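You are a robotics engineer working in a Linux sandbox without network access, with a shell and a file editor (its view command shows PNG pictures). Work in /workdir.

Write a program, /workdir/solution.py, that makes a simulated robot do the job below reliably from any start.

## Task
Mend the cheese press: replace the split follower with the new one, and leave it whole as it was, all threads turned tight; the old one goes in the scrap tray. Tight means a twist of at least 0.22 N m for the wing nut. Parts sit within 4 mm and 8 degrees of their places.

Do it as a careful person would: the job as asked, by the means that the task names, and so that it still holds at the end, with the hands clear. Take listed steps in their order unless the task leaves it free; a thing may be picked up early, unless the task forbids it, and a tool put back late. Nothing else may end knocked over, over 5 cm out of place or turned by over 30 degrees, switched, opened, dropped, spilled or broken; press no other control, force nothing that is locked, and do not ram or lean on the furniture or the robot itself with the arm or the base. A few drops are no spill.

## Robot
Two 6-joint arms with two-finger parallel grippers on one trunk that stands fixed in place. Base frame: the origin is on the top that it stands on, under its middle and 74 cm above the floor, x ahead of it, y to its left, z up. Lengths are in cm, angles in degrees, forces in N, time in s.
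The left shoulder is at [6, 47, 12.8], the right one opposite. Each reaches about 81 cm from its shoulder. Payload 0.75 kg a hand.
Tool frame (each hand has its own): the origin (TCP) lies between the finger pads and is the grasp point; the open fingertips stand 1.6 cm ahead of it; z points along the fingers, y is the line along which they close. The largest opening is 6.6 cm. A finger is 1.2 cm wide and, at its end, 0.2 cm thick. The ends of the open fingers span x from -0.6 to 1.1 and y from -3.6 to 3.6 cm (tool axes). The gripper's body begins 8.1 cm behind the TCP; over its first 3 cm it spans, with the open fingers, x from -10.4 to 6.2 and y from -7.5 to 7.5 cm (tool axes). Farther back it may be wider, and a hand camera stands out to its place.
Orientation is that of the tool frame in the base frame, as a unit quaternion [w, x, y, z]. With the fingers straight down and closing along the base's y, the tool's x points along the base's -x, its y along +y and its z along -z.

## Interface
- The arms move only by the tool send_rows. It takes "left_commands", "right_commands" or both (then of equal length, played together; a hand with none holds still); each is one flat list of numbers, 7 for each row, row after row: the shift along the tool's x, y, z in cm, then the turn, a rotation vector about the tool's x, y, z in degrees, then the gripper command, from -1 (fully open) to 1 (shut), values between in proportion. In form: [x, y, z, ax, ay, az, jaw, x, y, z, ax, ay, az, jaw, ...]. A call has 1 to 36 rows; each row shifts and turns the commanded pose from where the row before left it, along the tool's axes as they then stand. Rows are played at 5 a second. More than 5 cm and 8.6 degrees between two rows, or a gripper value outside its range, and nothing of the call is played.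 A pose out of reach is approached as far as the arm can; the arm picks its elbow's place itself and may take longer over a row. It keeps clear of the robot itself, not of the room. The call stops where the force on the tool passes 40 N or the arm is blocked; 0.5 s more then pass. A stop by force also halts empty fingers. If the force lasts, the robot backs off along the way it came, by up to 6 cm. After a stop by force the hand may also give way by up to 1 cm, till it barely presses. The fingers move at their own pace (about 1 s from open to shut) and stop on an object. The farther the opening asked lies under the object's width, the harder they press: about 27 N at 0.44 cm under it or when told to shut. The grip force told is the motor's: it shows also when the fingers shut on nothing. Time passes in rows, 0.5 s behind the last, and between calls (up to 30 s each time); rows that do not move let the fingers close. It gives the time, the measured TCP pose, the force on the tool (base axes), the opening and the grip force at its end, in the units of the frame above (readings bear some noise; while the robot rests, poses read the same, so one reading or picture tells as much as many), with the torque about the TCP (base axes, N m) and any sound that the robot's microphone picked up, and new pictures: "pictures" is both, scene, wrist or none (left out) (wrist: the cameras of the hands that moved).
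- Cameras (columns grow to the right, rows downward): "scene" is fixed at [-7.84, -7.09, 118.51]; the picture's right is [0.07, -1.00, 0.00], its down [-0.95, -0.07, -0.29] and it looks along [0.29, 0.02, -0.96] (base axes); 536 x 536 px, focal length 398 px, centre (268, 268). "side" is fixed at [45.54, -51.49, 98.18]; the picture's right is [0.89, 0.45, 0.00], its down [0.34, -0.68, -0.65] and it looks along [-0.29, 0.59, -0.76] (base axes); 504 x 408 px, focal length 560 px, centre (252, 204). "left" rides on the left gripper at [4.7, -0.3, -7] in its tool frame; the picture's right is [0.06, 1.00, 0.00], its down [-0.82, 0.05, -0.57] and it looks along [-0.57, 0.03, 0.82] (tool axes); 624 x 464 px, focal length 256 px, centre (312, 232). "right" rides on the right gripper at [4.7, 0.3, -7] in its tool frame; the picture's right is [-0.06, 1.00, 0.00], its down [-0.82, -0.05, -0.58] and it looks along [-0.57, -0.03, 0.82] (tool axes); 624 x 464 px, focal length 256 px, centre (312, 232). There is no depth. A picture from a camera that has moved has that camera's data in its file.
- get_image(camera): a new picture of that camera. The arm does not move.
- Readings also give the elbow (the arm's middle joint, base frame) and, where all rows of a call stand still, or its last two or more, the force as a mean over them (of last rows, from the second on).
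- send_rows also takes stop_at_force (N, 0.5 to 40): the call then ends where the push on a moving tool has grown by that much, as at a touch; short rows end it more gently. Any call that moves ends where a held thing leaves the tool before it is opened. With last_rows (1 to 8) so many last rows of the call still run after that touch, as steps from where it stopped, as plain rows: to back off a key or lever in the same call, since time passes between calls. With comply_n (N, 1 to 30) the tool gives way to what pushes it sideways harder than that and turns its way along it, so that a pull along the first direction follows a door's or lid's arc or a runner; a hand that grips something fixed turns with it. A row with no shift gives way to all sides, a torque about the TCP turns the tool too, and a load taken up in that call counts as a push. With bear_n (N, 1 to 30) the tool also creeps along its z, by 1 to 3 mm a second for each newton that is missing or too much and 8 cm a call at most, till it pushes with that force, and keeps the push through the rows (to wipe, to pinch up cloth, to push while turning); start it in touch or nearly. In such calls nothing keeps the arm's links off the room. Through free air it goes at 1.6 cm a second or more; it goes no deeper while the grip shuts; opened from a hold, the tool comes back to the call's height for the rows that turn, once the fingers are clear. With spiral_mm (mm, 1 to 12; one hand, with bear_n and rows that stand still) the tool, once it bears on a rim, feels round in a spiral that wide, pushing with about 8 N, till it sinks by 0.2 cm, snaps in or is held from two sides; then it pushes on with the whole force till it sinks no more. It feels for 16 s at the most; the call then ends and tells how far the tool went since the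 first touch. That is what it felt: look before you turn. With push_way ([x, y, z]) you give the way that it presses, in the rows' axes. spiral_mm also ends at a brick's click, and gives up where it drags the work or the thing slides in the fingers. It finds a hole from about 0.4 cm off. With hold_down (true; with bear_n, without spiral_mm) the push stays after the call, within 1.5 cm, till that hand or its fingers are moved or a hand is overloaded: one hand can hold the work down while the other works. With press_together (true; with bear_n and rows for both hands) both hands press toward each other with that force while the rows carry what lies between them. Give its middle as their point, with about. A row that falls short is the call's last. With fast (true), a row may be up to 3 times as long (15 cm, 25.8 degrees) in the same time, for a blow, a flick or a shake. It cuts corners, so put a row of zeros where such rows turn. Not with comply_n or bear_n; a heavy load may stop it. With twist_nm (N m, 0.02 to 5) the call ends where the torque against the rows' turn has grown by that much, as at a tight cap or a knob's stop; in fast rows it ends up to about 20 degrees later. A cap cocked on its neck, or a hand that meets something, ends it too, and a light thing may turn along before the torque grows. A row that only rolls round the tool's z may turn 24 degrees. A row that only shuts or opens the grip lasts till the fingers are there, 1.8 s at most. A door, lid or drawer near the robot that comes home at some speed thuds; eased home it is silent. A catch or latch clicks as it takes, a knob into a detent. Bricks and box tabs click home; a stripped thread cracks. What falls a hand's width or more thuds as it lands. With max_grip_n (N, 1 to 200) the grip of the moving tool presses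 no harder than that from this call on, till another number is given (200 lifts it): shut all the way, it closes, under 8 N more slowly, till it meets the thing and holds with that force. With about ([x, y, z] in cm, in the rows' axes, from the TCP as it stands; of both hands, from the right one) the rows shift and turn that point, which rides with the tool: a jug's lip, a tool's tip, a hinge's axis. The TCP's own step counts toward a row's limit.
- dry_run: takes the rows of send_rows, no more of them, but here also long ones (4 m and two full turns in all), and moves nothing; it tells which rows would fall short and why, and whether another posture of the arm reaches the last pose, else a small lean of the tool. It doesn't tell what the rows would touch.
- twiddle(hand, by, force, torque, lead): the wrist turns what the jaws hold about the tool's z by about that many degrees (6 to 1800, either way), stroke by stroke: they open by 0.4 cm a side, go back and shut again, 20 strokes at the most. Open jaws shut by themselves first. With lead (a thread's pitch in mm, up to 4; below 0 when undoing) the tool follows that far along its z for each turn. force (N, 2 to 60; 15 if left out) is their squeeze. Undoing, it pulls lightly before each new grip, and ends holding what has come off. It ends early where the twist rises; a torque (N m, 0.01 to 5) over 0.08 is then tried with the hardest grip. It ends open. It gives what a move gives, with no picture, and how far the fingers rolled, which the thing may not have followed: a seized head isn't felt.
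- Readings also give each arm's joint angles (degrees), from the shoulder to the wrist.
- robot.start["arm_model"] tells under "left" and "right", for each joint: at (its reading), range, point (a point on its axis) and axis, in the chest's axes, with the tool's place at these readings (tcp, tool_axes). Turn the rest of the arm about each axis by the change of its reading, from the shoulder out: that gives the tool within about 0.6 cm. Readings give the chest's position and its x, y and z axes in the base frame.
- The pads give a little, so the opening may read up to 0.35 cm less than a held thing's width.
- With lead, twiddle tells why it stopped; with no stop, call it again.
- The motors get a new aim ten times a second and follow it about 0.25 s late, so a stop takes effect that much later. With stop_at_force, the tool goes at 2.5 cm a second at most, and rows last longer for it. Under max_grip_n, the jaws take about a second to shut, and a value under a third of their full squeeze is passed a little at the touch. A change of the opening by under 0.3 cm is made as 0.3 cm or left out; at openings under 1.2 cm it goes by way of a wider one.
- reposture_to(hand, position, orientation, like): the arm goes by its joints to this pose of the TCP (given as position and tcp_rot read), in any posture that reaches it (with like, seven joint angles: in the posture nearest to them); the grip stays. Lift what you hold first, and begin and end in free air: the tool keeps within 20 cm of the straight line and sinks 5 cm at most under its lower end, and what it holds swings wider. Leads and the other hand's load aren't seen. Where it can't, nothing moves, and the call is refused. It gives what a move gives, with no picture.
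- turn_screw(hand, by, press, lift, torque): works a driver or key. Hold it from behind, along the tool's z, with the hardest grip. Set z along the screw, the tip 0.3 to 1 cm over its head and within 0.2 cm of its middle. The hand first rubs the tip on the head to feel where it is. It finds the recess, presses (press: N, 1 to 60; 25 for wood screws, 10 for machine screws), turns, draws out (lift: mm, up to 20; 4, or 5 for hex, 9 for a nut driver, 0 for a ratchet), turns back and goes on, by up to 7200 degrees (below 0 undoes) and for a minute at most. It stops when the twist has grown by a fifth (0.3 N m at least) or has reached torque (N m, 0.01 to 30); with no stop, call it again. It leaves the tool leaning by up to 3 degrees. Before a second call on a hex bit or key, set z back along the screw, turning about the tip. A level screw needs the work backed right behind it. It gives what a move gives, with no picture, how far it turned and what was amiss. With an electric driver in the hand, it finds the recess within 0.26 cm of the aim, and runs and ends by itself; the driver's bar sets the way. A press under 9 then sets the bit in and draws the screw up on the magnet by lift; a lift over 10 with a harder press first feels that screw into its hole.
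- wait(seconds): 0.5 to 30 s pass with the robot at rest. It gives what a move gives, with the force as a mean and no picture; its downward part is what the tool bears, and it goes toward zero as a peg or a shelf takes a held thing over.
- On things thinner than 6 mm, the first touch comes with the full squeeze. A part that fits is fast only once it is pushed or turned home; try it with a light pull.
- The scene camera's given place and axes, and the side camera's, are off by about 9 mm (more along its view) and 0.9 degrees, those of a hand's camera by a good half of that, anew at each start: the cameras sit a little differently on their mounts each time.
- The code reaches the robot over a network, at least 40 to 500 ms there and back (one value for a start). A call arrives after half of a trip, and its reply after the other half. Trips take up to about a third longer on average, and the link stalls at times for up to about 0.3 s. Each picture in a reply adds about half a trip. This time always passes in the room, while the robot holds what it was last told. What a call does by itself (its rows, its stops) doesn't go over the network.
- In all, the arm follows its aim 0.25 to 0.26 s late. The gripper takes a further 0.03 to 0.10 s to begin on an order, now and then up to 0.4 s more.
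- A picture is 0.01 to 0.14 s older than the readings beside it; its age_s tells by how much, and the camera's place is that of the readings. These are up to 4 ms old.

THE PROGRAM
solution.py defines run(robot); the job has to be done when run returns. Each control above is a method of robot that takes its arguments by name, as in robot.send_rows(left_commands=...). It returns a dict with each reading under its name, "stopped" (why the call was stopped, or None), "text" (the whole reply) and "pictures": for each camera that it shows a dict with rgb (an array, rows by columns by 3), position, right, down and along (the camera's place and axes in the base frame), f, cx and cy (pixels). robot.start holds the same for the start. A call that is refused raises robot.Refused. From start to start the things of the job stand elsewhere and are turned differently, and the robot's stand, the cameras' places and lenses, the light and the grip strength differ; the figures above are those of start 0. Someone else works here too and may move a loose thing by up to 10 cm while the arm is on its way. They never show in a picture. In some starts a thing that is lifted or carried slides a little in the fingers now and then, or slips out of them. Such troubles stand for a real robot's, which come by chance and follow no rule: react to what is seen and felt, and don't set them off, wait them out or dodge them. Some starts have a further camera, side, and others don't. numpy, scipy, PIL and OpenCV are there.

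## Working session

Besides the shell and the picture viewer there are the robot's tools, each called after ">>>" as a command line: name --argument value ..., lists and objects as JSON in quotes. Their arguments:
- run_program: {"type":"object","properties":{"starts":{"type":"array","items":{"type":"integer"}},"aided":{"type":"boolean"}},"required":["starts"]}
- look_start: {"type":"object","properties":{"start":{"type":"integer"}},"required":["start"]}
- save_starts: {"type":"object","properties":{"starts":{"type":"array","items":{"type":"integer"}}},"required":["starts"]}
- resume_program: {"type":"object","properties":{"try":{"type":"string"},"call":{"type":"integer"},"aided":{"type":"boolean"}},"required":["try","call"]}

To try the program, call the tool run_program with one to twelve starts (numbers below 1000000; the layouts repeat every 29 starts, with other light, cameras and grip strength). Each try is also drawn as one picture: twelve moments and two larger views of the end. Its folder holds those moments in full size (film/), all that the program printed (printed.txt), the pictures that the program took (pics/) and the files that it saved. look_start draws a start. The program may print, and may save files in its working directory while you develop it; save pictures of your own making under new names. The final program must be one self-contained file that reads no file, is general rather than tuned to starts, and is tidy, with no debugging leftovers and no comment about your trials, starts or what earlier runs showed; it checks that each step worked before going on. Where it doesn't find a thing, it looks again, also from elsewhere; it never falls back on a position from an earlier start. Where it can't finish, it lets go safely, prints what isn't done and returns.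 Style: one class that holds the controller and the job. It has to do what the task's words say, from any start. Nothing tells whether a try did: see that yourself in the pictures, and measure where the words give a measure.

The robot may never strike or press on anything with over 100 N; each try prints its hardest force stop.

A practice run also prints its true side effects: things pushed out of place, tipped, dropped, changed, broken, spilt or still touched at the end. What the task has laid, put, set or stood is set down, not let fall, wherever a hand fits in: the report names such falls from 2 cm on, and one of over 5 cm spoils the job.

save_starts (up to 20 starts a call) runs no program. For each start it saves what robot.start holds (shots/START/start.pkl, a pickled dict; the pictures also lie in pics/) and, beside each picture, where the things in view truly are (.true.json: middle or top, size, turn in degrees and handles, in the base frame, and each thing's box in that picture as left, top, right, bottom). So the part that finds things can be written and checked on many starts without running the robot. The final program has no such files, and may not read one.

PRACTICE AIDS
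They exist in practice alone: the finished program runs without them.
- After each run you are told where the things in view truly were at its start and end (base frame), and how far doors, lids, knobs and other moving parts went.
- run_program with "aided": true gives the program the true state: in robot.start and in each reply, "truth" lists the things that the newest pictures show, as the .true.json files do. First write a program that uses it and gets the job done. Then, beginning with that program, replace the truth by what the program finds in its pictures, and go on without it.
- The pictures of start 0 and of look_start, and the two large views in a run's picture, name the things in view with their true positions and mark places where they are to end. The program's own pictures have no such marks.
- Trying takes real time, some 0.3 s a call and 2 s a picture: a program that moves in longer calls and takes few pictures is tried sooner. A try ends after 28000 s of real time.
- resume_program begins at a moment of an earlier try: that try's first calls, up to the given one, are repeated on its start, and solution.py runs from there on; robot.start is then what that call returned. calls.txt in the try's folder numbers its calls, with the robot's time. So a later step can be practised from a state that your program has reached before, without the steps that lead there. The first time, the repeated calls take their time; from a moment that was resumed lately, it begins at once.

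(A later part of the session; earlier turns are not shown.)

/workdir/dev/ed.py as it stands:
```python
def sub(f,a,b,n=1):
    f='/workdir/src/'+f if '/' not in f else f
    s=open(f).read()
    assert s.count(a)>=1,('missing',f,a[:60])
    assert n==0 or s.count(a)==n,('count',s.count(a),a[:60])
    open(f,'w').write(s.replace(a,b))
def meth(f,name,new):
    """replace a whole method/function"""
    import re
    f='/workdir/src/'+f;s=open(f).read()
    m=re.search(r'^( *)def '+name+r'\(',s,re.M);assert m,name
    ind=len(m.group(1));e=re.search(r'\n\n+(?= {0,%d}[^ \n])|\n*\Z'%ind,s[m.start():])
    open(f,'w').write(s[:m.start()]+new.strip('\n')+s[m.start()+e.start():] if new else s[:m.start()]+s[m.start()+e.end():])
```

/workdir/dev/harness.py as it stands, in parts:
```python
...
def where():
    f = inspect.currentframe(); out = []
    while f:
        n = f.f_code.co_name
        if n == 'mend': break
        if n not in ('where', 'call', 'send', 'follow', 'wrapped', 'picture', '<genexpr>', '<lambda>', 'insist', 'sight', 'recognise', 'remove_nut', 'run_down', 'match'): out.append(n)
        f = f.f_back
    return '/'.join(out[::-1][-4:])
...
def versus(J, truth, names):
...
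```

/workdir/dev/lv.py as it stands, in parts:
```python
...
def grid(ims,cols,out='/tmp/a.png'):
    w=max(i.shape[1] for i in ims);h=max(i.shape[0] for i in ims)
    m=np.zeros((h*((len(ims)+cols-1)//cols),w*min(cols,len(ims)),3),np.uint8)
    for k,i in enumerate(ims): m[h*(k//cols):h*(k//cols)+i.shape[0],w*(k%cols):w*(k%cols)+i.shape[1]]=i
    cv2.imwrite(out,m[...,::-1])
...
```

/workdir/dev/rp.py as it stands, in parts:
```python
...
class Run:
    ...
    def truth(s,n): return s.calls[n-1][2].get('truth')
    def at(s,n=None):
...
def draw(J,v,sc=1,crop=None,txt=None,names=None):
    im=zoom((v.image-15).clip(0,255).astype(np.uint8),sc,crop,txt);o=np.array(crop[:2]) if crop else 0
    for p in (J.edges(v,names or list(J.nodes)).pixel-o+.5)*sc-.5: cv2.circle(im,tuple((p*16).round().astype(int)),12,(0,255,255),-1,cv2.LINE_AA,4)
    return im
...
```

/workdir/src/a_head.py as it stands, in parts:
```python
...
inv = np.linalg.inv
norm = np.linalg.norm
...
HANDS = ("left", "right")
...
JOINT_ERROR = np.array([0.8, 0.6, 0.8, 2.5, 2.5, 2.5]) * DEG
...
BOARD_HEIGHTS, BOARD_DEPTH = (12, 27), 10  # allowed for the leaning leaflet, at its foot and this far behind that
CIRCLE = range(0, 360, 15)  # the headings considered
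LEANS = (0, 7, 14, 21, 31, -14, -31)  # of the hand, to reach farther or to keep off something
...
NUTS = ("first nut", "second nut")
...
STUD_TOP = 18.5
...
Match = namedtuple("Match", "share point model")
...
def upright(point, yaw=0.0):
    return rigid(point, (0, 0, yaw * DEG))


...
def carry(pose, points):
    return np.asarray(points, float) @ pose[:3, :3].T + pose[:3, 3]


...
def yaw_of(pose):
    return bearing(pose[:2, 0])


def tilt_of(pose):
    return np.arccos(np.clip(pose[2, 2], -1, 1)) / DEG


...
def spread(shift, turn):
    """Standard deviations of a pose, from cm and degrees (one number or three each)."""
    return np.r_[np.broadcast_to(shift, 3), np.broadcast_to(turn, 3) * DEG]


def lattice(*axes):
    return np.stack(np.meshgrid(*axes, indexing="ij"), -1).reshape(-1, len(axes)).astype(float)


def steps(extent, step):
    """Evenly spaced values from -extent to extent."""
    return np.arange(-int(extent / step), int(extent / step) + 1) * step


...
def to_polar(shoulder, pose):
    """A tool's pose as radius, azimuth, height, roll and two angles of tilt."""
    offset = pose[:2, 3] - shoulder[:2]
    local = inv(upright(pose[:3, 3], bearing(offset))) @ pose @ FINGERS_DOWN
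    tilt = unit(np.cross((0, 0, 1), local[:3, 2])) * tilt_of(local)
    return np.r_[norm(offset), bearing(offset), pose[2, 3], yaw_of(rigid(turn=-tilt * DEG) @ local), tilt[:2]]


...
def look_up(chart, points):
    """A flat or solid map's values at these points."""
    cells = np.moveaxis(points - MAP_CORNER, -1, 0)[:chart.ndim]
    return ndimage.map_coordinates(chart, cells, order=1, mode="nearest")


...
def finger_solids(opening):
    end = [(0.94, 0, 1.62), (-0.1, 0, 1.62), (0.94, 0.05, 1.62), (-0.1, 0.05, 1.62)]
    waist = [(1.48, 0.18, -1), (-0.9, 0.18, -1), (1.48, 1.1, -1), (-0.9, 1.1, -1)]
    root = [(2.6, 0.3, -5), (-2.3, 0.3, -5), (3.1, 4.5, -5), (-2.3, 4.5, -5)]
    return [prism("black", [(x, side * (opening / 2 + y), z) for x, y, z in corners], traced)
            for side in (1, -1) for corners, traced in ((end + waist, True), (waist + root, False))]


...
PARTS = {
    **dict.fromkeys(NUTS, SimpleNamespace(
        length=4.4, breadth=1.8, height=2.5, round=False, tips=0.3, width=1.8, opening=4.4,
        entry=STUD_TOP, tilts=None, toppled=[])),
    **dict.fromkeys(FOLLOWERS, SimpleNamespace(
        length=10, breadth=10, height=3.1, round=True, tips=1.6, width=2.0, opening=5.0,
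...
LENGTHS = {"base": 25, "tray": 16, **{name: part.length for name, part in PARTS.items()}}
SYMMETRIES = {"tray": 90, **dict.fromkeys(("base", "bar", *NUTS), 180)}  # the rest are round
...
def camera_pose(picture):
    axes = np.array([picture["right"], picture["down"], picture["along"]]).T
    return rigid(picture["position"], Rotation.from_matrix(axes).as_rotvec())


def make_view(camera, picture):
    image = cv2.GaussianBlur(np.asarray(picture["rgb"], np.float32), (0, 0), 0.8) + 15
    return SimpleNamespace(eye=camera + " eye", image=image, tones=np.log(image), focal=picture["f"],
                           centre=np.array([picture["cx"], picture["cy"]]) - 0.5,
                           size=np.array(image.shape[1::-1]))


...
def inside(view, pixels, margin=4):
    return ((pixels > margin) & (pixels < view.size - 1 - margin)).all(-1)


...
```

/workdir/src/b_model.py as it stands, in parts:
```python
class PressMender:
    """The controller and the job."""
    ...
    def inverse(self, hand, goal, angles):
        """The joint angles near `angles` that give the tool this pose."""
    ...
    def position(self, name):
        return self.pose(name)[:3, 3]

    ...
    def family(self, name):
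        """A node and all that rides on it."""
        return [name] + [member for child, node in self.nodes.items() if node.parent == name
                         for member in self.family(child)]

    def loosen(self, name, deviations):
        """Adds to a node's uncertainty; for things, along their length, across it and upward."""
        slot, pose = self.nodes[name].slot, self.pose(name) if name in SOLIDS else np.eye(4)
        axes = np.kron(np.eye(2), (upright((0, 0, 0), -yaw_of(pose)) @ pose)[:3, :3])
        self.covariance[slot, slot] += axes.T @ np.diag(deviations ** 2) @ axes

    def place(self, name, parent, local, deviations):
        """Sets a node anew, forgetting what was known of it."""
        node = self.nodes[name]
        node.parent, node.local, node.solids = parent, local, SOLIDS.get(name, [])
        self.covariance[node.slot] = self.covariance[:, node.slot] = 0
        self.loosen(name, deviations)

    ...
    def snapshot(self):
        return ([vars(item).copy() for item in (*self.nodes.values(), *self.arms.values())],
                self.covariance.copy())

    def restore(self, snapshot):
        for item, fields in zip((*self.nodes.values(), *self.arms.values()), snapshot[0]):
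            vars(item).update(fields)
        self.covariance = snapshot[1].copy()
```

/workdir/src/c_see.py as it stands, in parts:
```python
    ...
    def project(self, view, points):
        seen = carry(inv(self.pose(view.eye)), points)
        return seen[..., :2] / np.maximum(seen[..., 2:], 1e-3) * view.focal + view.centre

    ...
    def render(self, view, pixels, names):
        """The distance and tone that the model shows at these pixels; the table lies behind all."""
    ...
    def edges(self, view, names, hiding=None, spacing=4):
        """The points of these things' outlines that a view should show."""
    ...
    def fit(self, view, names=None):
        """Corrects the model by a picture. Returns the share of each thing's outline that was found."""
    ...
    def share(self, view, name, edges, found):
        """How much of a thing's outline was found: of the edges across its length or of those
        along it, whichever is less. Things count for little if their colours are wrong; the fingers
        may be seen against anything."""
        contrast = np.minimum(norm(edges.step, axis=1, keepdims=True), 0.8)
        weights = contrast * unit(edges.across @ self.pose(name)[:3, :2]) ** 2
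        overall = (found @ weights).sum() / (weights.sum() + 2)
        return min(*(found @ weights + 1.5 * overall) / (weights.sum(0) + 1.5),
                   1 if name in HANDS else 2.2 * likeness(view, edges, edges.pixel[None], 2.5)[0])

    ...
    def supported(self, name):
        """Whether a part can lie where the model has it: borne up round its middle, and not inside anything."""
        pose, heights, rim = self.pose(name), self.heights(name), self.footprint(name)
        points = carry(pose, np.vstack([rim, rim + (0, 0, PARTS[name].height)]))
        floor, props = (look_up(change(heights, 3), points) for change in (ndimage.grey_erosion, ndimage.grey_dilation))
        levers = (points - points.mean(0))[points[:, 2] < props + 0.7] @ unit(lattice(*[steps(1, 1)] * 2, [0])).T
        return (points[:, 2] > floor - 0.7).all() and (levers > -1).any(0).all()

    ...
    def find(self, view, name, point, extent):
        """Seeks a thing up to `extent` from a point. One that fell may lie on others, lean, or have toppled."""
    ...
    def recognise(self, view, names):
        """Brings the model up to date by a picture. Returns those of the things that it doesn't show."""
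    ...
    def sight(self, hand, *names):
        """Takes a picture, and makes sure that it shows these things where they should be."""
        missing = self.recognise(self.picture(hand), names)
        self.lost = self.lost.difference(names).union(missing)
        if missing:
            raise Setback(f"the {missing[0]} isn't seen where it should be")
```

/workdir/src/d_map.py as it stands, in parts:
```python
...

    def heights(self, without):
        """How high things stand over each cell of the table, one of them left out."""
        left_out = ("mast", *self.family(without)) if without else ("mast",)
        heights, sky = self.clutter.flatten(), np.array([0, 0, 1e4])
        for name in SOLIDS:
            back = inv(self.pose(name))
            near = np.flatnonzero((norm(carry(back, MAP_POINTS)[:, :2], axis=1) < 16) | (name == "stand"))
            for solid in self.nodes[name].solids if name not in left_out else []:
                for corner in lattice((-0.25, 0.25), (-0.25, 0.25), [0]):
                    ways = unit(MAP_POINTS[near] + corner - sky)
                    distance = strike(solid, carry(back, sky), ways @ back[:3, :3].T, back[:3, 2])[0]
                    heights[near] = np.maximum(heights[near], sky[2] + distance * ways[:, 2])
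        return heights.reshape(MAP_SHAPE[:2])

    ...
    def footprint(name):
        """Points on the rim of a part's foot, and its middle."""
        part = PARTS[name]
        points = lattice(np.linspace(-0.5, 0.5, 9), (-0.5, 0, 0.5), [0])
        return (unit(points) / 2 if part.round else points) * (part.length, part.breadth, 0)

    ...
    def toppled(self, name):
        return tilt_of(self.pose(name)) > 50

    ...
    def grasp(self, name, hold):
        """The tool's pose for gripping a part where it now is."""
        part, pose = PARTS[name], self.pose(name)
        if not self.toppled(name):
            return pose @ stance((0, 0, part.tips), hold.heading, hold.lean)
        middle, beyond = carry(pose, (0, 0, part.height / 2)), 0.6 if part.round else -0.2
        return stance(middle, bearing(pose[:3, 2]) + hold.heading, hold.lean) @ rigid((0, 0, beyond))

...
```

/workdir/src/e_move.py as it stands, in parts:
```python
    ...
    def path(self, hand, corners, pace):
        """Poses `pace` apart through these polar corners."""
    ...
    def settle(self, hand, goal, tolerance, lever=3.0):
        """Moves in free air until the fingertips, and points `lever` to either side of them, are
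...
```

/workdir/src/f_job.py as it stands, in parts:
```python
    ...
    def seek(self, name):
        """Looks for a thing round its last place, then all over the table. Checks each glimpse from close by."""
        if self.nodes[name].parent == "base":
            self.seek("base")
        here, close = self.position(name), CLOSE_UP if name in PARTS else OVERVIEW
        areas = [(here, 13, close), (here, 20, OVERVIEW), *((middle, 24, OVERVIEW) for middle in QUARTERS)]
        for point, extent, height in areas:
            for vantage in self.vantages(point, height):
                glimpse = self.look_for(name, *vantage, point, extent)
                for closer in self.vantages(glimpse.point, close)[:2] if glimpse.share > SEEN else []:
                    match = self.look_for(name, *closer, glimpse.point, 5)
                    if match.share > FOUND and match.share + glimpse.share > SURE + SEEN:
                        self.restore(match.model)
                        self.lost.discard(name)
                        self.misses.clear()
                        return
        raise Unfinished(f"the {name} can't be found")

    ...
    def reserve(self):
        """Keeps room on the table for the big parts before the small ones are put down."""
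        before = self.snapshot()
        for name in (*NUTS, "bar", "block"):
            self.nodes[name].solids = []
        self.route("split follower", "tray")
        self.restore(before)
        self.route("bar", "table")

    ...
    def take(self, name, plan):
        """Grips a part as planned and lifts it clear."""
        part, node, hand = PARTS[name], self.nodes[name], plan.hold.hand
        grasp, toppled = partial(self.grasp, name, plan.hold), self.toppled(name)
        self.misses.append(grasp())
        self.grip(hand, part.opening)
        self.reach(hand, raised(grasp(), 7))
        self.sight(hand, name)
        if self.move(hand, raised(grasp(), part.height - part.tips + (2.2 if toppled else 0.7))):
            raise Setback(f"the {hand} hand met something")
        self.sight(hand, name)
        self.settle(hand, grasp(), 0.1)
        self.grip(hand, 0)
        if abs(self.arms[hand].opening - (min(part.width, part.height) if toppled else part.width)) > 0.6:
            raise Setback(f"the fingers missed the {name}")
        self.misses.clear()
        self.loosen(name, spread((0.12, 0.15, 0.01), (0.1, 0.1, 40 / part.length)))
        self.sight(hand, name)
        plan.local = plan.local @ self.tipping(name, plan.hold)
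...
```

View /tmp/a.png

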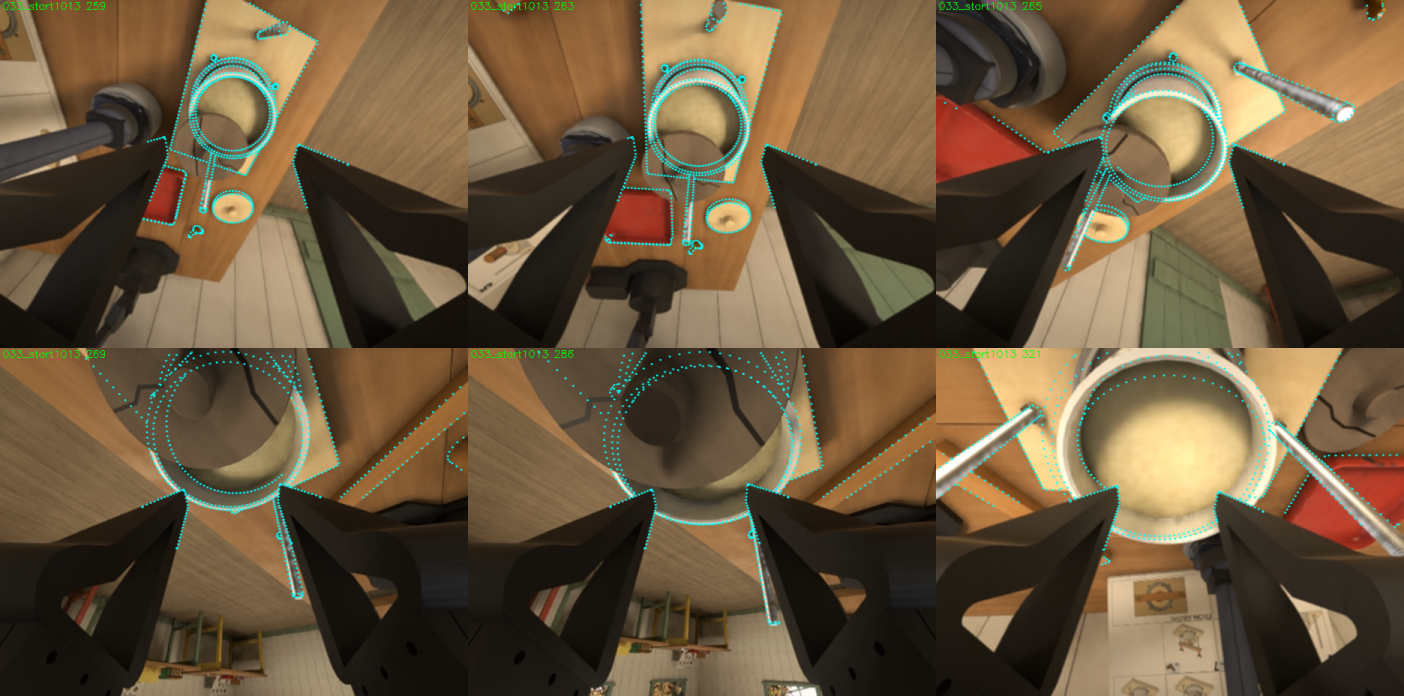

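```bash
cd /workdir/dev; export OMP_NUM_THREADS=1; cat > q.py <<'E'
from ed import *
meth('c_see.py','find','''    def find(self, view, name, point, extent):
        """Seeks a thing up to `extent` from a point. One that fell may lie on others or across their rims,
        lean, or have toppled."""
        before, fallen, yaw = self.snapshot(), name in self.fallen, yaw_of(self.pose(name))
        heights, span, level = self.heights(name), steps(extent, min(LENGTHS[name] / 12.5, 0.8)), (0.02, 0.02)
        floors, rims = ndimage.grey_opening(heights, 3), ndimage.grey_closing(heights, int(LENGTHS[name]) + 2)
        guesses = [(np.eye(4), level, floors)]
        if fallen:
            guesses += [(pose, level, floors) for pose in PARTS[name].toppled]
        if fallen and PARTS[name].tilts:
            guesses += [(np.eye(4), PARTS[name].tilts, floors),
                        (np.eye(4), level, np.where(rims > floors + 1, rims, STUD_TOP))]
        twins = [self.position(nut) for nut in NUTS if nut != name]
        matches, self.nodes[name].parent = [Match(0, point, before)], None
        for number, (pose, tilts, support) in enumerate(guesses):
            places = (*point[:2], 0) + lattice(span, span, [0])
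            places[:, 2] = look_up(support, places.round())
            places = places[inside(view, self.project(view, places)) & (places[:, 2] < (STUD_TOP if fallen else 1))
                            & ((norm(places[:, None] - twins, axis=2) > 3).all(1) | (name not in NUTS))]
            if len(places) < 10:
                continue
            middle, period = np.median(places, 0), SYMMETRIES.get(name, 0) if abs(pose[2, 2]) > 0.9 else 360
            poses = [upright(middle, yaw + turn) @ pose for turn in steps(period / 2, 7.5 if LENGTHS[name] > 6 else 15)]
            match = self.search(view, name, poses, places - middle, spread((10, 10, max(tilts) / 8), (*tilts, 10)),
                                self.family(name))
            doubt = 0.15 if name == "bar" and number else 0  # any long edge may pass for a toppled bar
            matches.append(match._replace(share=match.share - doubt))
        self.restore(before)
        return max(matches, key=first)
''')
E
grep -q "across their rims" ../src/c_see.py || python3 q.py; cat > q.py <<'E'
from rp import *
R=Run('033_start1013');name='split follower'
for n in (259,263,265,269,278,280,291,293,302,304):
    J,v=R.at(n);J.fallen.add(name);S=J.search
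    def search(view,name,*a):
        o=S(view,name,*a);b=J.snapshot();J.restore(o.model);print('   %.2f'%o.share,versus(J,R.truth(n),[name])[18:],end=';');J.restore(b);return o
    J.search=search;print(n,end='');J.find(v,name,J.position('base'),13);print()
E
python3 q.py; cat fd.py; ls ../runs/032_start1001; sed -n '1,3p;300,304p' ../runs/032_start1001/calls.txt | cut -c1-300
```

```text
259   0.65 [ 1.71  5.49 -2.32];   0.63 [ 1.67  5.55 -2.53] tilt 3.8/0;   0.66 [ 0.43 -0.14  0.08];
263   0.50 [ 2.26 -7.42 -8.45];   0.69 [ 1.99  4.53 -0.45] tilt 7.2/0;   0.87 [ 0.45 -0.14  0.08];
265   0.38 [ 6.62 -7.88 -8.45];   0.57 [ 6.64 -9.77 -8.31] tilt 15.1/0;   0.57 [ 0.46 -0.17  0.08];
269   0.15 [-4.46 14.02 -8.45];   0.28 [-4.31 14.67 -8.46] tilt 5.3/0;   0.40 [1.67 3.58 0.08];
278   0.39 [ 2.07  4.52 -2.32];   0.76 [ 1.94  4.51 -0.46] tilt 9.1/0;   0.86 [ 0.46 -0.16  0.09];
280   0.52 [-11.07  -0.3   -3.35];   0.46 [-11.09  -0.37  -3.59] tilt 2.0/0;   0.57 [ 0.47 -0.2   0.09];
291   0.44 [ 1.9   5.58 -2.32];   0.52 [ 1.94  5.65 -2.72] tilt 5.0/0;   0.79 [ 0.44 -0.18  0.09];
293   0.36 [ 1.9   4.49 -2.31];   0.76 [ 1.94  4.73 -0.89] tilt 6.7/0;   0.78 [ 0.43 -0.17  0.09];
302   0.50 [ 4.29 -7.82 -8.43];   0.78 [ 1.86  4.68 -1.02] tilt 6.9/0;   0.75 [ 0.44 -0.21  0.09];
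304   0.39 [ 3.22 -9.19 -8.43];   0.78 [ 1.86  4.7  -0.97] tilt 7.1/0;   0.81 [ 0.44 -0.16  0.09];
from dr import *
import multiprocessing as mp,os
cv2.setNumThreads(1)
def E(k,d): return float(os.environ.get(k,d))
exec(os.environ.get('X',''))
C=[c for c in cases() if any(k in c.name for k in sys.argv[1:]) and len(c.R.truth(c.ns[0]))>5 and (E('G',1) or not c.good)]
def one(k):
    c=C[k];out=[];t0=time.time();prev=None
    def rep(J,s):
        d=carry(J.pose(c.name),(0,0,TRUE[c.name][1]))-p
        return '%.2f d%3.1f z%+.1f t%3.0f'%(s,min(norm(d[:2]),9.9),d[2],tilt_of(J.pose(c.name)))
    for n in c.ns[1:4]:
        J,v=c.R.at(n);J.nodes[c.name].solids=[];J.recognise(v,[v.eye.split()[0]]);p=c.t['centre']+offset(c,J,n);J.fallen.add(c.name)
        s,_,m=J.find(v,c.name,p+(3,4,0),15);J.restore(m);out.append(rep(J,s))
        if prev is None and s>SURE: prev=J,n
    if prev and len(c.ns)==5:
        J,n=prev
        for k in range(n+1,c.ns[-1]):
            if c.R.calls[k-1][0]=='send_rows': J.read(c.R.calls[k-1][2])
        v=c.R.view(c.ns[-1])
        for h in HANDS: J.nodes[h].solids=finger_solids(6.6) if v.eye.startswith(h) else []
        J.recognise(v,[c.name]);b=J.snapshot();s=J.fit(v)[c.name];J.restore(b);out.append('CLOSE '+rep(J,s))
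    return '%-7s %-6s t%3d z%4.1f | '%(c.id,c.name[:5],c.t['tilt'],c.t['foot_top_z'][0])+' | '.join(out)
if __name__=='__main__':
  with mp.Pool(2) as p: print(*p.map(one,range(len(C))),sep='\n')
calls.txt
film
film.png
pics
printed.txt
solution.py
1 3.0 s send_rows
2 3.8 s send_rows
3 3.8 s get_image
300 566.7 s send_rows
301 573.5 s send_rows
302 573.6 s get_image
303 575.2 s send_rows
304 575.3 s get_image
```

```bash
cd /workdir/dev; export OMP_NUM_THREADS=1; cat > q2.py <<'E'
from ed import *
sub('c_see.py','''        contrast = np.minimum(norm(edges.step, axis=1, keepdims=True), 0.8)
''','''        if name in self.fallen:  # an edge that other things account for says little
            others = [other for other in self.nodes if other != name]
            ahead, behind = (self.render(view, edges.pixel + side * edges.normal, others)[1] for side in (2, -2))
            found = found * np.where(norm(ahead - behind, axis=1) > 0.15, 0.4, 1)
        contrast = np.minimum(norm(edges.step, axis=1, keepdims=True), 0.8)
''')
E
grep -q "account for says" ../src/c_see.py || python3 q2.py; python3 q.py; cat dr.py; (time timeout 500 python3 fd.py foll block) 2>&1 | tee /tmp/fd_new.txt
```

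```text
259   0.28 [-10.46  -1.11  -3.35];   0.26 [-9.93 -1.01 -3.04] tilt 5.1/0;   0.63 [ 0.43 -0.14  0.08];
263   0.50 [ 2.26 -7.42 -8.45];   0.49 [ 2.19 -7.12 -8.66] tilt 5.0/0;   0.85 [ 0.45 -0.14  0.08];
265   0.28 [ 1.71 -1.14 -2.32];   0.41 [ 1.16 -0.65 -1.97] tilt 11.1/0;   0.56 [ 0.46 -0.17  0.08];
269   0.15 [-4.46 14.02 -8.45];   0.17 [-4.31 14.67 -8.46] tilt 5.3/0;   0.21 [1.67 3.58 0.08];
278   0.34 [-11.66  -0.18  -3.35];   0.36 [-12.12  -0.26  -4.09] tilt 1.8/0;   0.83 [ 0.46 -0.16  0.09];
280   0.29 [-11.07  -0.3   -3.35];   0.30 [-11.09  -0.37  -3.59] tilt 2.0/0;   0.55 [ 0.47 -0.2   0.09];
291   0.34 [ 2.1  -6.92 -8.44];   0.39 [ 2.15 -6.94 -8.47] tilt 1.9/0;   0.75 [ 0.44 -0.18  0.09];
293   0.29 [-11.03  -0.56  -3.35];   0.43 [ 2.97 -6.48 -8.33] tilt 1.4/0;   0.76 [ 0.43 -0.17  0.09];
302   0.35 [ 4.29 -7.82 -8.43];   0.32 [ 1.86  4.68 -1.02] tilt 6.9/0;   0.70 [ 0.44 -0.21  0.09];
304   0.31 [ 3.22 -9.19 -8.43];   0.35 [ 1.86  4.7  -0.97] tilt 7.1/0;   0.72 [ 0.44 -0.16  0.09];
"""the drop data set"""
from rp import *
import re
def cases(pat='017*'):
    out=[]
    for R in runs(pat):
        L=open(R.dir+'/printed.txt').read().split('\n')
        for i,l in enumerate(L):
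            if l.startswith('DROP'): frm=np.array(re.search(r'from \[(.*?)\]',l).group(1).split(),float)
            m=re.match(r'LIES (\d+) (.*?) (\{.*)',l)
            if not m: continue
            n,name,t=int(m.group(1)),m.group(2),eval(m.group(3))
            if t['centre'][2]<0: continue
            ns=[n]
            for s in R.snaps:
                if s[0]>n:
                    if s[2] or s[1] in('scene',None): break
                    ns.append(s[0])
            out.append(SimpleNamespace(R=R,name=name,t=t,ns=ns,frm=frm,good=t['tilt']<3 and t['foot_top_z'][0]<.2,id=R.name[9:]+':%d'%n))
    return out
def offset(c,J,n):
    b=[t for t in c.R.truth(c.ns[0]) if t['name']=='press base'][0];return (J.position('base')-b['centre'])*(1,1,0)
if __name__=='__main__':
    ims=[]
    for c in cases():
        if c.good or not any(k in c.name for k in sys.argv[2:]) or (c.t['tilt']==0 and c.t['foot_top_z'][0] in(15.2,10.2,9.0,17.7)): continue
        for n in (c.ns+[c.ns[-1]]*5)[:5]:
            J,v=c.R.at(n);p=c.t['centre']+offset(c,J,n);px=J.project(v,p).clip(20,v.size-20);r=max(LENGTHS[c.name]*.6,4)*v.focal/norm(p-J.position(v.eye))
            im=cv2.getRectSubPix(c.R.rgb(n,v.eye.split()[0]),(int(2*r),)*2,tuple(map(float,px)));im=cv2.resize(im,(130,130),interpolation=cv2.INTER_CUBIC)
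            cv2.putText(im,'%s:%d t%d'%(c.R.name[9:],n,c.t['tilt']),(2,10),0,.35,(0,255,0));ims.append(im)
    grid(ims,int(sys.argv[1]))
29:258  new f  t  0 z 0.0 | 1.00 d0.4 z-0.0 t  0
34:264  block  t180 z 3.0 | 0.75 d0.1 z-0.1 t179 | 0.40 d1.4 z-0.1 t  0 | 0.90 d0.2 z-0.1 t179 | CLOSE 0.69 d0.1 z-0.1 t180
34:291  split  t  0 z11.4 | 0.65 d0.1 z+0.1 t  0 | 0.61 d0.1 z-0.1 t  1 | 0.79 d0.1 z+0.1 t  0 | CLOSE 0.71 d0.0 z+0.1 t  0
35:279  block  t  0 z10.2 | 0.76 d0.0 z+0.0 t  0 | 0.85 d0.0 z+0.0 t  0 | 0.75 d0.0 z+0.0 t  0 | CLOSE 0.76 d0.0 z+0.0 t  0
35:313  new f  t  0 z 0.0 | 1.00 d0.4 z-0.0 t  0
35:334  new f  t  0 z 0.0 | 0.87 d0.1 z-0.1 t  1
35:357  new f  t  0 z 0.0 | 0.84 d0.1 z-0.1 t  0
36:306  new f  t  0 z 0.0 | 1.00 d0.2 z-0.0 t  0
36:330  new f  t  0 z 0.0 | 1.00 d0.2 z-0.0 t  0
36:349  new f  t  0 z 0.0 | 0.94 d0.1 z+0.1 t  2
37:230  block  t180 z 0.0 | 0.89 d0.3 z+0.0 t180 | 0.94 d0.2 z+0.0 t179 | 0.93 d0.2 z+0.0 t180 | CLOSE 0.90 d0.3 z+0.0 t180
37:257  split  t  0 z 9.0 | 0.42 d0.1 z+0.1 t  0 | 0.30 d1.5 z-0.1 t  6 | 0.28 d0.7 z+1.4 t 14
37:282  new f  t  0 z 0.0 | 1.00 d0.2 z-0.0 t  0
40:256  new f  t155 z-2.2 | 0.85 d0.2 z+1.0 t  8 | 0.89 d0.4 z+1.6 t  7 | 0.55 d0.6 z-0.3 t  0 | CLOSE 0.86 d0.3 z+1.6 t  7
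43:280  block  t 90 z-0.8 | 0.69 d0.5 z+0.0 t 90 | 0.67 d0.3 z+0.0 t 90 | 0.73 d0.6 z+0.0 t 90
43:304  split  t  0 z 9.0 | 0.45 d0.0 z+0.1 t  0 | 0.47 d0.1 z+0.1 t  0 | 0.29 d9.9 z-6.0 t  0
43:329  new f  t  0 z 0.0 | 1.00 d0.4 z-0.1 t  1
43:348  new f  t  0 z 0.0 | 1.00 d0.1 z-0.0 t  0
43:365  new f  t  0 z 0.0 | 1.00 d0.1 z-0.0 t  0
44:264  new f  t  0 z 0.0 | 1.00 d0.4 z-0.0 t  0
44:282  new f  t 11 z-0.2 | 0.90 d0.4 z-0.3 t  5 | 0.97 d0.3 z-0.2 t  6 | 0.92 d0.3 z-0.4 t  3 | CLOSE 0.96 d0.2 z+0.0 t 10
45:269  block  t180 z 0.0 | 0.88 d0.7 z+0.0 t180 | 0.91 d0.6 z+0.0 t180 | 0.91 d0.5 z+0.0 t180 | CLOSE 0.94 d0.5 z+0.0 t180
45:293  split  t  0 z 9.0 | 0.48 d0.0 z+0.2 t  3 | 0.52 d0.1 z+0.1 t  0 | 0.52 d0.4 z+0.7 t  1
45:317  new f  t  0 z 0.0 | 1.00 d0.6 z-0.1 t  0
45:334  new f  t  0 z 0.0 | 1.00 d0.5 z-0.1 t  0
45:352  new f  t  0 z 0.0 | 1.00 d0.5 z-0.1 t  0
49:264  block  t  0 z10.2 | 0.59 d0.0 z+0.0 t  0 | 0.71 d0.1 z+0.0 t  0 | 0.55 d0.0 z+0.0 t  0 | CLOSE 0.79 d0.0 z+0.0 t  0
49:303  new f  t  0 z 0.0 | 0.76 d0.2 z-0.0 t  0
49:324  new f  t  0 z 0.0 | 0.83 d0.3 z-0.0 t  0
49:346  new f  t 23 z-0.5 | 0.82 d0.0 z+0.1 t 23 | 0.19 d9.9 z+6.2 t  0 | 0.89 d0.1 z-0.3 t 21 | CLOSE 0.85 d0.1 z+0.1 t 23
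53:266  new f  t  0 z 0.0 | 1.00 d9.9 z-0.1 t  0
53:285  new f  t  0 z 0.0 | 1.00 d9.9 z-0.1 t  0
53:303  new f  t  0 z 0.0 | 1.00 d9.9 z-0.0 t  0
57:235  block  t 90 z-0.8 | 0.63 d0.1 z+0.0 t 90 | 0.61 d0.5 z+0.0 t 90 | 0.57 d1.1 z+0.1 t  0
57:257  split  t  0 z 9.0 | 0.44 d0.1 z+0.1 t  0 | 0.51 d0.1 z+0.1 t  0 | 0.36 d0.1 z+0.1 t  1
57:282  new f  t  0 z 0.0 | 1.00 d0.4 z-0.0 t  0
57:300  new f  t  0 z 0.0 | 0.82 d0.2 z-0.2 t  1
57:321  new f  t 79 z 2.2 | 0.38 d3.3 z+2.5 t  2 | 0.33 d8.2 z+4.9 t  0 | 0.29 d5.5 z+4.9 t  0

real	3m29.264s
user	6m25.078s
sys	0m1.657s
```

```bash
cd /workdir/dev; export OMP_NUM_THREADS=1; cat > q2.py <<'E'
from ed import *
sub('c_see.py','''            ahead, behind = (self.render(view, edges.pixel + side * edges.normal, others)[1] for side in (2, -2))
            found = found * np.where(norm(ahead - behind, axis=1) > 0.15, 0.4, 1)
''','''            offsets = self.edges(view, others, others).pixel[:, None] - edges.pixel
            shared = (abs((offsets * edges.normal).sum(2)) < 1.5) & (norm(offsets, axis=2) < 5)
            found = found * np.where(shared.any(0), 0.4, 1)
''')
E
grep -q "shared.any" ../src/c_see.py || python3 q2.py; python3 q.py; timeout 200 python3 fd.py split; X="import re;exec(open('/workdir/src_bak_032/c_see.py').read().split('    def share')[1].split('    def lock_on')[0].join(['if 1:\n    def share','']));PressMender.share=share" timeout 200 python3 fd.py split
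```

```text
259   0.36 [ 1.92  4.72 -2.32];   0.31 [ 1.67  5.55 -2.53] tilt 3.8/0;   0.56 [ 0.43 -0.14  0.08];
263   0.43 [ 2.26 -7.42 -8.45];   0.42 [ 2.19 -7.12 -8.66] tilt 5.0/0;   0.66 [ 0.45 -0.14  0.08];
265   0.28 [ 1.71 -1.14 -2.32];   0.40 [ 1.16 -0.65 -1.97] tilt 11.1/0;   0.53 [ 0.46 -0.17  0.08];
269   0.14 [-4.46 14.02 -8.45];   0.18 [-4.31 14.67 -8.46] tilt 5.3/0;   0.25 [1.67 3.58 0.08];
278   0.38 [-11.66  -0.18  -3.35];   0.39 [-12.12  -0.26  -4.09] tilt 1.8/0;   0.69 [ 0.46 -0.16  0.09];
280   0.32 [-11.07  -0.3   -3.35];   0.34 [-11.09  -0.37  -3.59] tilt 2.0/0;   0.55 [ 0.47 -0.2   0.09];
291   0.31 [-11.37  -0.25  -3.35];   0.35 [ 2.15 -6.94 -8.47] tilt 1.9/0;   0.67 [ 0.44 -0.18  0.09];
293   0.34 [-11.03  -0.56  -3.35];   0.39 [-11.02  -0.6   -3.3 ] tilt 2.2/0;   0.62 [ 0.43 -0.17  0.09];
302   0.40 [ 4.29 -7.82 -8.43];   0.33 [ 1.86  4.68 -1.02] tilt 6.9/0;   0.64 [ 0.44 -0.21  0.09];
304   0.24 [ 3.22 -9.19 -8.43];   0.36 [ 1.86  4.7  -0.97] tilt 7.1/0;   0.66 [ 0.44 -0.16  0.09];
34:291  split  t  0 z11.4 | 0.56 d0.1 z+0.1 t  0 | 0.56 d0.1 z-0.1 t  1 | 0.75 d0.1 z+0.1 t  0 | CLOSE 0.68 d0.0 z+0.1 t  0
37:257  split  t  0 z 9.0 | 0.56 d0.1 z+0.1 t  0 | 0.33 d1.5 z-0.1 t  6 | 0.35 d0.7 z+1.4 t 14
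43:304  split  t  0 z 9.0 | 0.63 d0.0 z+0.1 t  0 | 0.65 d0.1 z+0.1 t  0 | 0.32 d1.0 z-0.3 t  4 | CLOSE 0.99 d0.1 z+0.1 t  0
45:293  split  t  0 z 9.0 | 0.66 d0.0 z+0.1 t  0 | 0.70 d0.1 z+0.1 t  0 | 0.58 d0.4 z+0.7 t  1 | CLOSE 0.87 d0.1 z+0.1 t  0
57:257  split  t  0 z 9.0 | 0.63 d0.1 z+0.1 t  0 | 0.65 d0.1 z+0.1 t  0 | 0.61 d0.1 z+0.1 t  1 | CLOSE 0.95 d0.0 z+0.1 t  0
34:291  split  t  0 z11.4 | 0.73 d0.1 z+0.1 t  0 | 0.70 d0.1 z-0.1 t  1 | 0.84 d0.1 z+0.1 t  0 | CLOSE 0.72 d0.0 z+0.1 t  0
37:257  split  t  0 z 9.0 | 0.81 d0.1 z+0.1 t  0 | 0.63 d1.5 z-0.1 t  6 | 0.57 d1.3 z+0.2 t  8 | CLOSE 0.94 d0.1 z+0.1 t  0
43:304  split  t  0 z 9.0 | 0.83 d0.0 z+0.1 t  0 | 0.89 d0.1 z+0.1 t  0 | 0.65 d0.2 z+2.5 t  0 | CLOSE 0.99 d0.1 z+0.1 t  0
45:293  split  t  0 z 9.0 | 0.91 d0.0 z+0.1 t  0 | 0.97 d0.1 z+0.1 t  0 | 0.77 d0.4 z+0.7 t  1 | CLOSE 0.87 d0.1 z+0.1 t  0
57:257  split  t  0 z 9.0 | 0.88 d0.3 z+2.0 t  3 | 0.92 d0.1 z+0.1 t  0 | 0.64 d0.1 z+0.1 t  1 | CLOSE 0.76 d0.4 z+2.0 t  4
```

```bash
cd /workdir/dev; export OMP_NUM_THREADS=1; cat ../runs/032_start1001/printed.txt | cut -c1-200; ls ../runs/032_start1001/pics | grep png | tail -42 | tr '\n' ' '; cat lp.py; cat ../runs/032_start1001/pics/$(ls ../runs/032_start1001/pics | grep json | tail -1) | head -c 600
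```

```text
Setback: the block slipped out of the fingers.
Setback: the block isn't seen where it should be.
Setback: the block isn't seen where it should be.
Setback: the block isn't seen where it should be.
Setback: the block isn't seen where it should be.
Setback: the block isn't seen where it should be.
Stopped, as the block isn't seen where it should be. Not done: fit the block; fit the bar; fit the first nut; run the first nut down; fit the second nut; tighten the second nut; tighten the first nut;
291_left.png 296_left.png 299_left.png 304_right.png 306_right.png 310_right.png 314_right.png 319_right.png 322_right.png 324_right.png 326_right.png 329_right.png 333_right.png 338_right.png 341_right.png 345_left.png 347_left.png 355_left.png 358_left.png 362_left.png 367_left.png 373_left.png 377_left.png 380_left.png 383_left.png 385_left.png 388_left.png 395_left.png 397_left.png 400_left.png 403_left.png 405_left.png 408_left.png 411_left.png 413_left.png 416_left.png 419_left.png 421_left.png 423_left.png 427_left.png 429_left.png 431_left.png """lp.py cols run:i,j,k  -> grid of the program's pictures (negative = from the end)"""
import sys,glob,cv2,numpy as np
ims=[]
for a in sys.argv[2:]:
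    r,ks=a.split(':');fs=sorted(glob.glob(glob.glob('/workdir/runs/'+r)[0]+'/pics/*.png'),key=lambda f:int(f.split('/')[-1].split('_')[0]))
    for k in ks.split(','):
        im=cv2.resize(cv2.imread(fs[int(k)]),(468,348));cv2.putText(im,r+' '+fs[int(k)].split('/')[-1],(5,18),0,.55,(0,255,255),1);ims.append(im)
c=int(sys.argv[1]);ims+=[ims[0]*0]*(-len(ims)%c)
cv2.imwrite('/tmp/a.png',np.vstack([np.hstack(ims[i:i+c]) for i in range(0,len(ims),c)]))
{"position": [-8.86, 24.6, 19.39], "right": [-0.9944, -0.1028, 0.0229], "down": [-0.1006, 0.9913, 0.0839], "along": [-0.0313, 0.0811, -0.9962], "f": 255.8, "cx": 312.0, "cy": 232.0, "age_s": 0.111}
```

```bash
cd /workdir/dev; export OMP_NUM_THREADS=1; python3 lp.py 3 '032_start1001:-15,-14,-13,-12,-11,-10,-3,-2,-1'
```

```text
(no output)
```

View /tmp/a.png

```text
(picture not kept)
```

```bash
cd /workdir/dev; export OMP_NUM_THREADS=1; cat > em.py <<'E'
"""emulate an unlogged run's pictures on a logged run's model"""
from rp import *
def load(J,R,d,n,hand):
    p=json.load(open(f'/workdir/runs/{d}/pics/{n:03d}_{hand}.json'));p['rgb']=cv2.imread(f'/workdir/runs/{d}/pics/{n:03d}_{hand}.png')[...,::-1]
    J0=PressMender(SimpleNamespace(start=R.start));goal=camera_pose(p)@inv(J0.nodes[hand+' eye'].local)
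    arm=J.arms[hand];a=J0.arms[hand].angles;S=arm.shoulder
    for pose in J.path(hand,[to_polar(S,J0.pose(hand)),to_polar(S,goal)],3)+[goal]: a=J.inverse(hand,pose,a)
    arm.angles=a;J.place(hand,hand+' arm',np.eye(4),spread(.08,.2));J.loosen(hand+' arm',JOINT_ERROR/20)
    for h in HANDS: J.nodes[h].solids=finger_solids(6.6) if h==hand else []
    J.hand=hand;return make_view(hand,p)
E
cat > q.py <<'E'
from em import *
R=Run('033_start1001');name='block'
n=[int(l.split()[1]) for l in open(R.dir+'/printed.txt') if l.startswith('TAKE') and 'block' in l][-1];print(n)
J,_=R.at([s[0] for s in R.snaps if s[0]>n][0]);J.fallen.add(name);S=J.search;ims=[]
def search(view,name,*a):
    o=S(view,name,*a);b=J.snapshot();J.restore(o.model);print('   %.2f'%o.share,carry(J.pose(name),(0,0,2.5)),'%.0f'%tilt_of(J.pose(name)),end=';');J.restore(b);return o
J.search=search
for n in (395,397,400,403,405,408):
    v=load(J,R,'032_start1001',n,'left');print(n,end='')
    if n in (400,408):
        b=J.snapshot();print(dict(J.fit(v)));J.restore(b);print(J.recognise(v,[name]))
    else: J.restore(J.find(v,name,np.array([-10,23,0]),6).model);print()
    ims.append(cv2.resize(draw(J,v),(468,348),interpolation=cv2.INTER_AREA))
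grid(ims,3)
print(J.clutter[40-16:40-4,67+17:67+29].astype(int))
E
python3 q.py
```

```text
358
395   0.46 [-8.03 24.09  2.5 ] 0;   0.47 [-5.53 23.55  2.42] 90;   0.36 [-7.09 23.31  2.5 ] 179;
397   0.58 [-10.29  23.8    2.5 ] 0;   0.00 [-10.62  22.51   2.42] 90;   0.50 [-10.26  23.88   2.5 ] 180;
400{'base': np.float64(0.6590873540428169), 'pan': np.float64(0.037661344813298483), 'block': np.float64(0.2800886559511089), 'left': np.float64(0.8891578819860646), 'mould': np.float64(0.29635093854080874)}
   0.28 [-9.5  23.71  2.5 ] 0;['block']
403   0.53 [-9.96 23.98  2.5 ] 0;   0.58 [-5.28 28.86  2.42] 90;   0.44 [-9.72 24.25  2.5 ] 180;
405   0.64 [-10.17  23.7    2.5 ] 0;   0.17 [-4.75 29.81  2.42] 90;   0.34 [-6.99 22.31  2.5 ] 180;
408{'base': np.float64(0.6131561925351579), 'pan': np.float64(0.0484070297446066), 'block': np.float64(0.673562042355509), 'left': np.float64(0.9143127112259809), 'mould': np.float64(0.019052848036584465)}
[]
[[27 27 27 27 27 27 27 27  0  0  0  0]
 [27 27 27 27 27 27 27 27  0  0  0  0]
 [27 27 27 27 27 27 27  0  0  0  0  0]
 [27 27 27 27 27 27 27  0  0  0  0  0]
 [27 27 27 27 27 27  0  0  0  0  0  0]
 [27 27 27 27 27 27  0  0  0  0  0  0]
 [27 27 27 27 27  0  0  0  0  0  0  0]
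 [27 27 27 27 27  0  0  0  0  0  0  0]
 [27 27 27 27  0  0  0  0  0  0  0  0]
 [ 0  0  0  0  0  0  0  0  0  0  0  0]
 [ 0  0  0  0  0  0  0  0  0  0  0  0]
 [ 0  0  0  0  0  0  0  0  0  0  0  0]]
```

View /tmp/a.png

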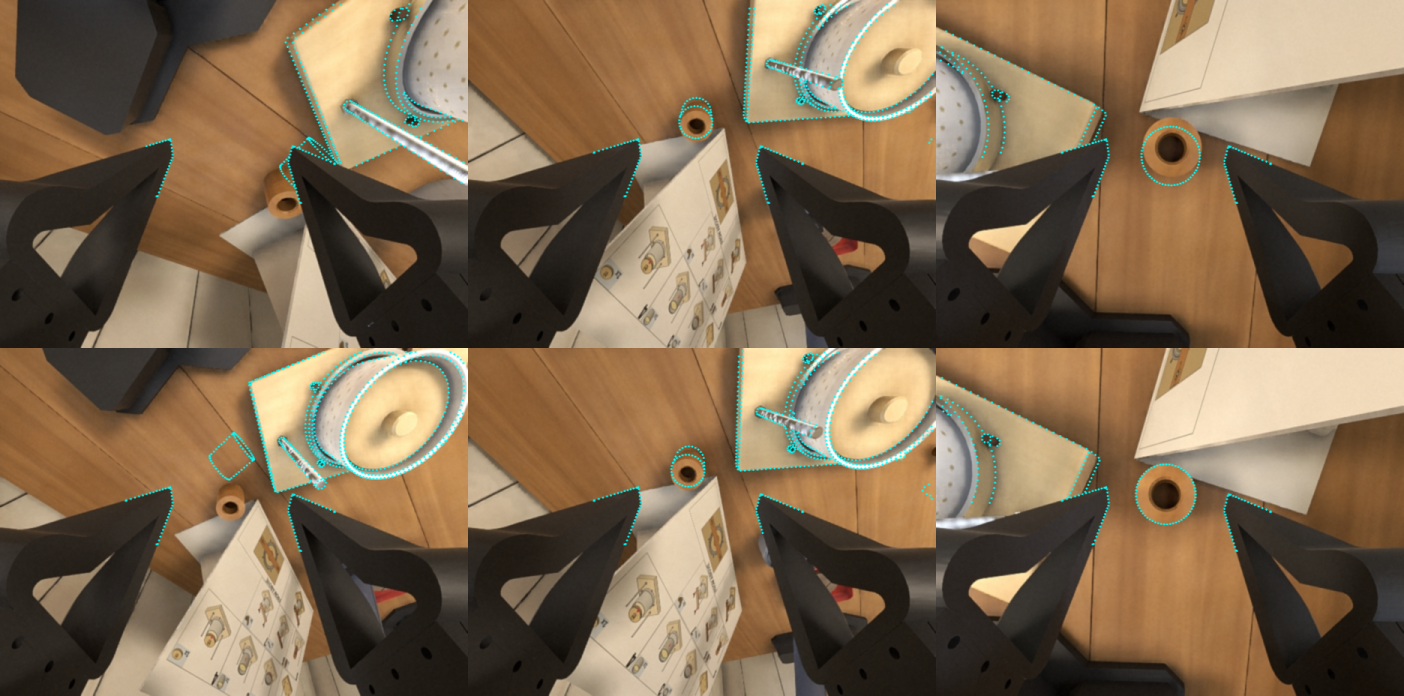

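```bash
cd /workdir/dev; export OMP_NUM_THREADS=1; cat > q2.py <<'E'
from ed import *
sub('d_map.py','''    def heights(self, without):
        """How high things stand over each cell of the table, one of them left out."""''','''    def heights(self, without, fringe=0):
        """How high things stand over each cell of the table, leaving out one of them and the clutter's fringe."""''')
sub('d_map.py','''heights, sky = self.clutter.flatten(), np.array([0, 0, 1e4])''','''heights, sky = ndimage.grey_erosion(self.clutter, 2 * fringe + 1).ravel(), np.array([0, 0, 1e4])''')
sub('c_see.py','''self.pose(name), self.heights(name), self.footprint(name)''','''self.pose(name), self.heights(name, FRINGE), self.footprint(name)''')
sub('c_see.py','''        heights, span, level = self.heights(name), steps(extent, min(LENGTHS[name] / 12.5, 0.8)), (0.02, 0.02)''','''        heights, span, level = self.heights(name, FRINGE), steps(extent, min(LENGTHS[name] / 12.5, 0.8)), (0.02, 0.02)''')
sub('a_head.py','''CIRCLE = range''','''FRINGE = 4  # how far what is mapped as clutter may reach over free table
CIRCLE = range''')
sub('f_job.py','''                        self.misses.clear()
                        return''','''                        self.misses = self.misses if norm(match.point - here) < 2 else []
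                        return''')
sub('f_job.py','''        self.sight(hand, name)
        self.settle(hand, grasp(), 0.1)
''','''        self.sight(hand, name)
        self.lost |= self.fallen & {name}  # if the fingers miss it, it may not lie as it seemed to
        self.settle(hand, grasp(), 0.1)
''')
E
grep -q "^FRINGE" ../src/a_head.py || python3 q2.py; python3 q.py | head -9
```

```text
358
395   0.42 [-7.99 24.11  2.5 ] 0;   0.43 [-9.49 22.76  2.42] 90;   0.62 [-10.56  23.15   2.5 ] 179;
397   0.44 [-10.28  23.79   2.5 ] 0;   0.55 [-10.14  23.5    2.42] 90;   0.39 [-10.29  23.83   2.5 ] 179;
400{'block': np.float64(0.13948441378611418), 'mould': np.float64(0.29635201495670366), 'base': np.float64(0.6415949613917047), 'pan': np.float64(0.037819274210803916), 'left': np.float64(0.889130355585469)}
   0.44 [-10.22  22.83   2.42] 90;[]
403   0.62 [-9.96 23.94  2.5 ] 0;   0.60 [-10.86  22.73   2.42] 90;   0.44 [-10.53  23.11   2.5 ] 180;
405   0.63 [-10.17  23.63   2.5 ] 0;   0.58 [-10.71  22.98   2.42] 90;   0.48 [-10.12  23.61   2.5 ] 180;
408{'block': np.float64(0.6762457747612762), 'mould': np.float64(0.025408867861479587), 'base': np.float64(0.6232576625824161), 'pan': np.float64(0.05036560869153708), 'left': np.float64(0.9143360150479813)}
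[]
```

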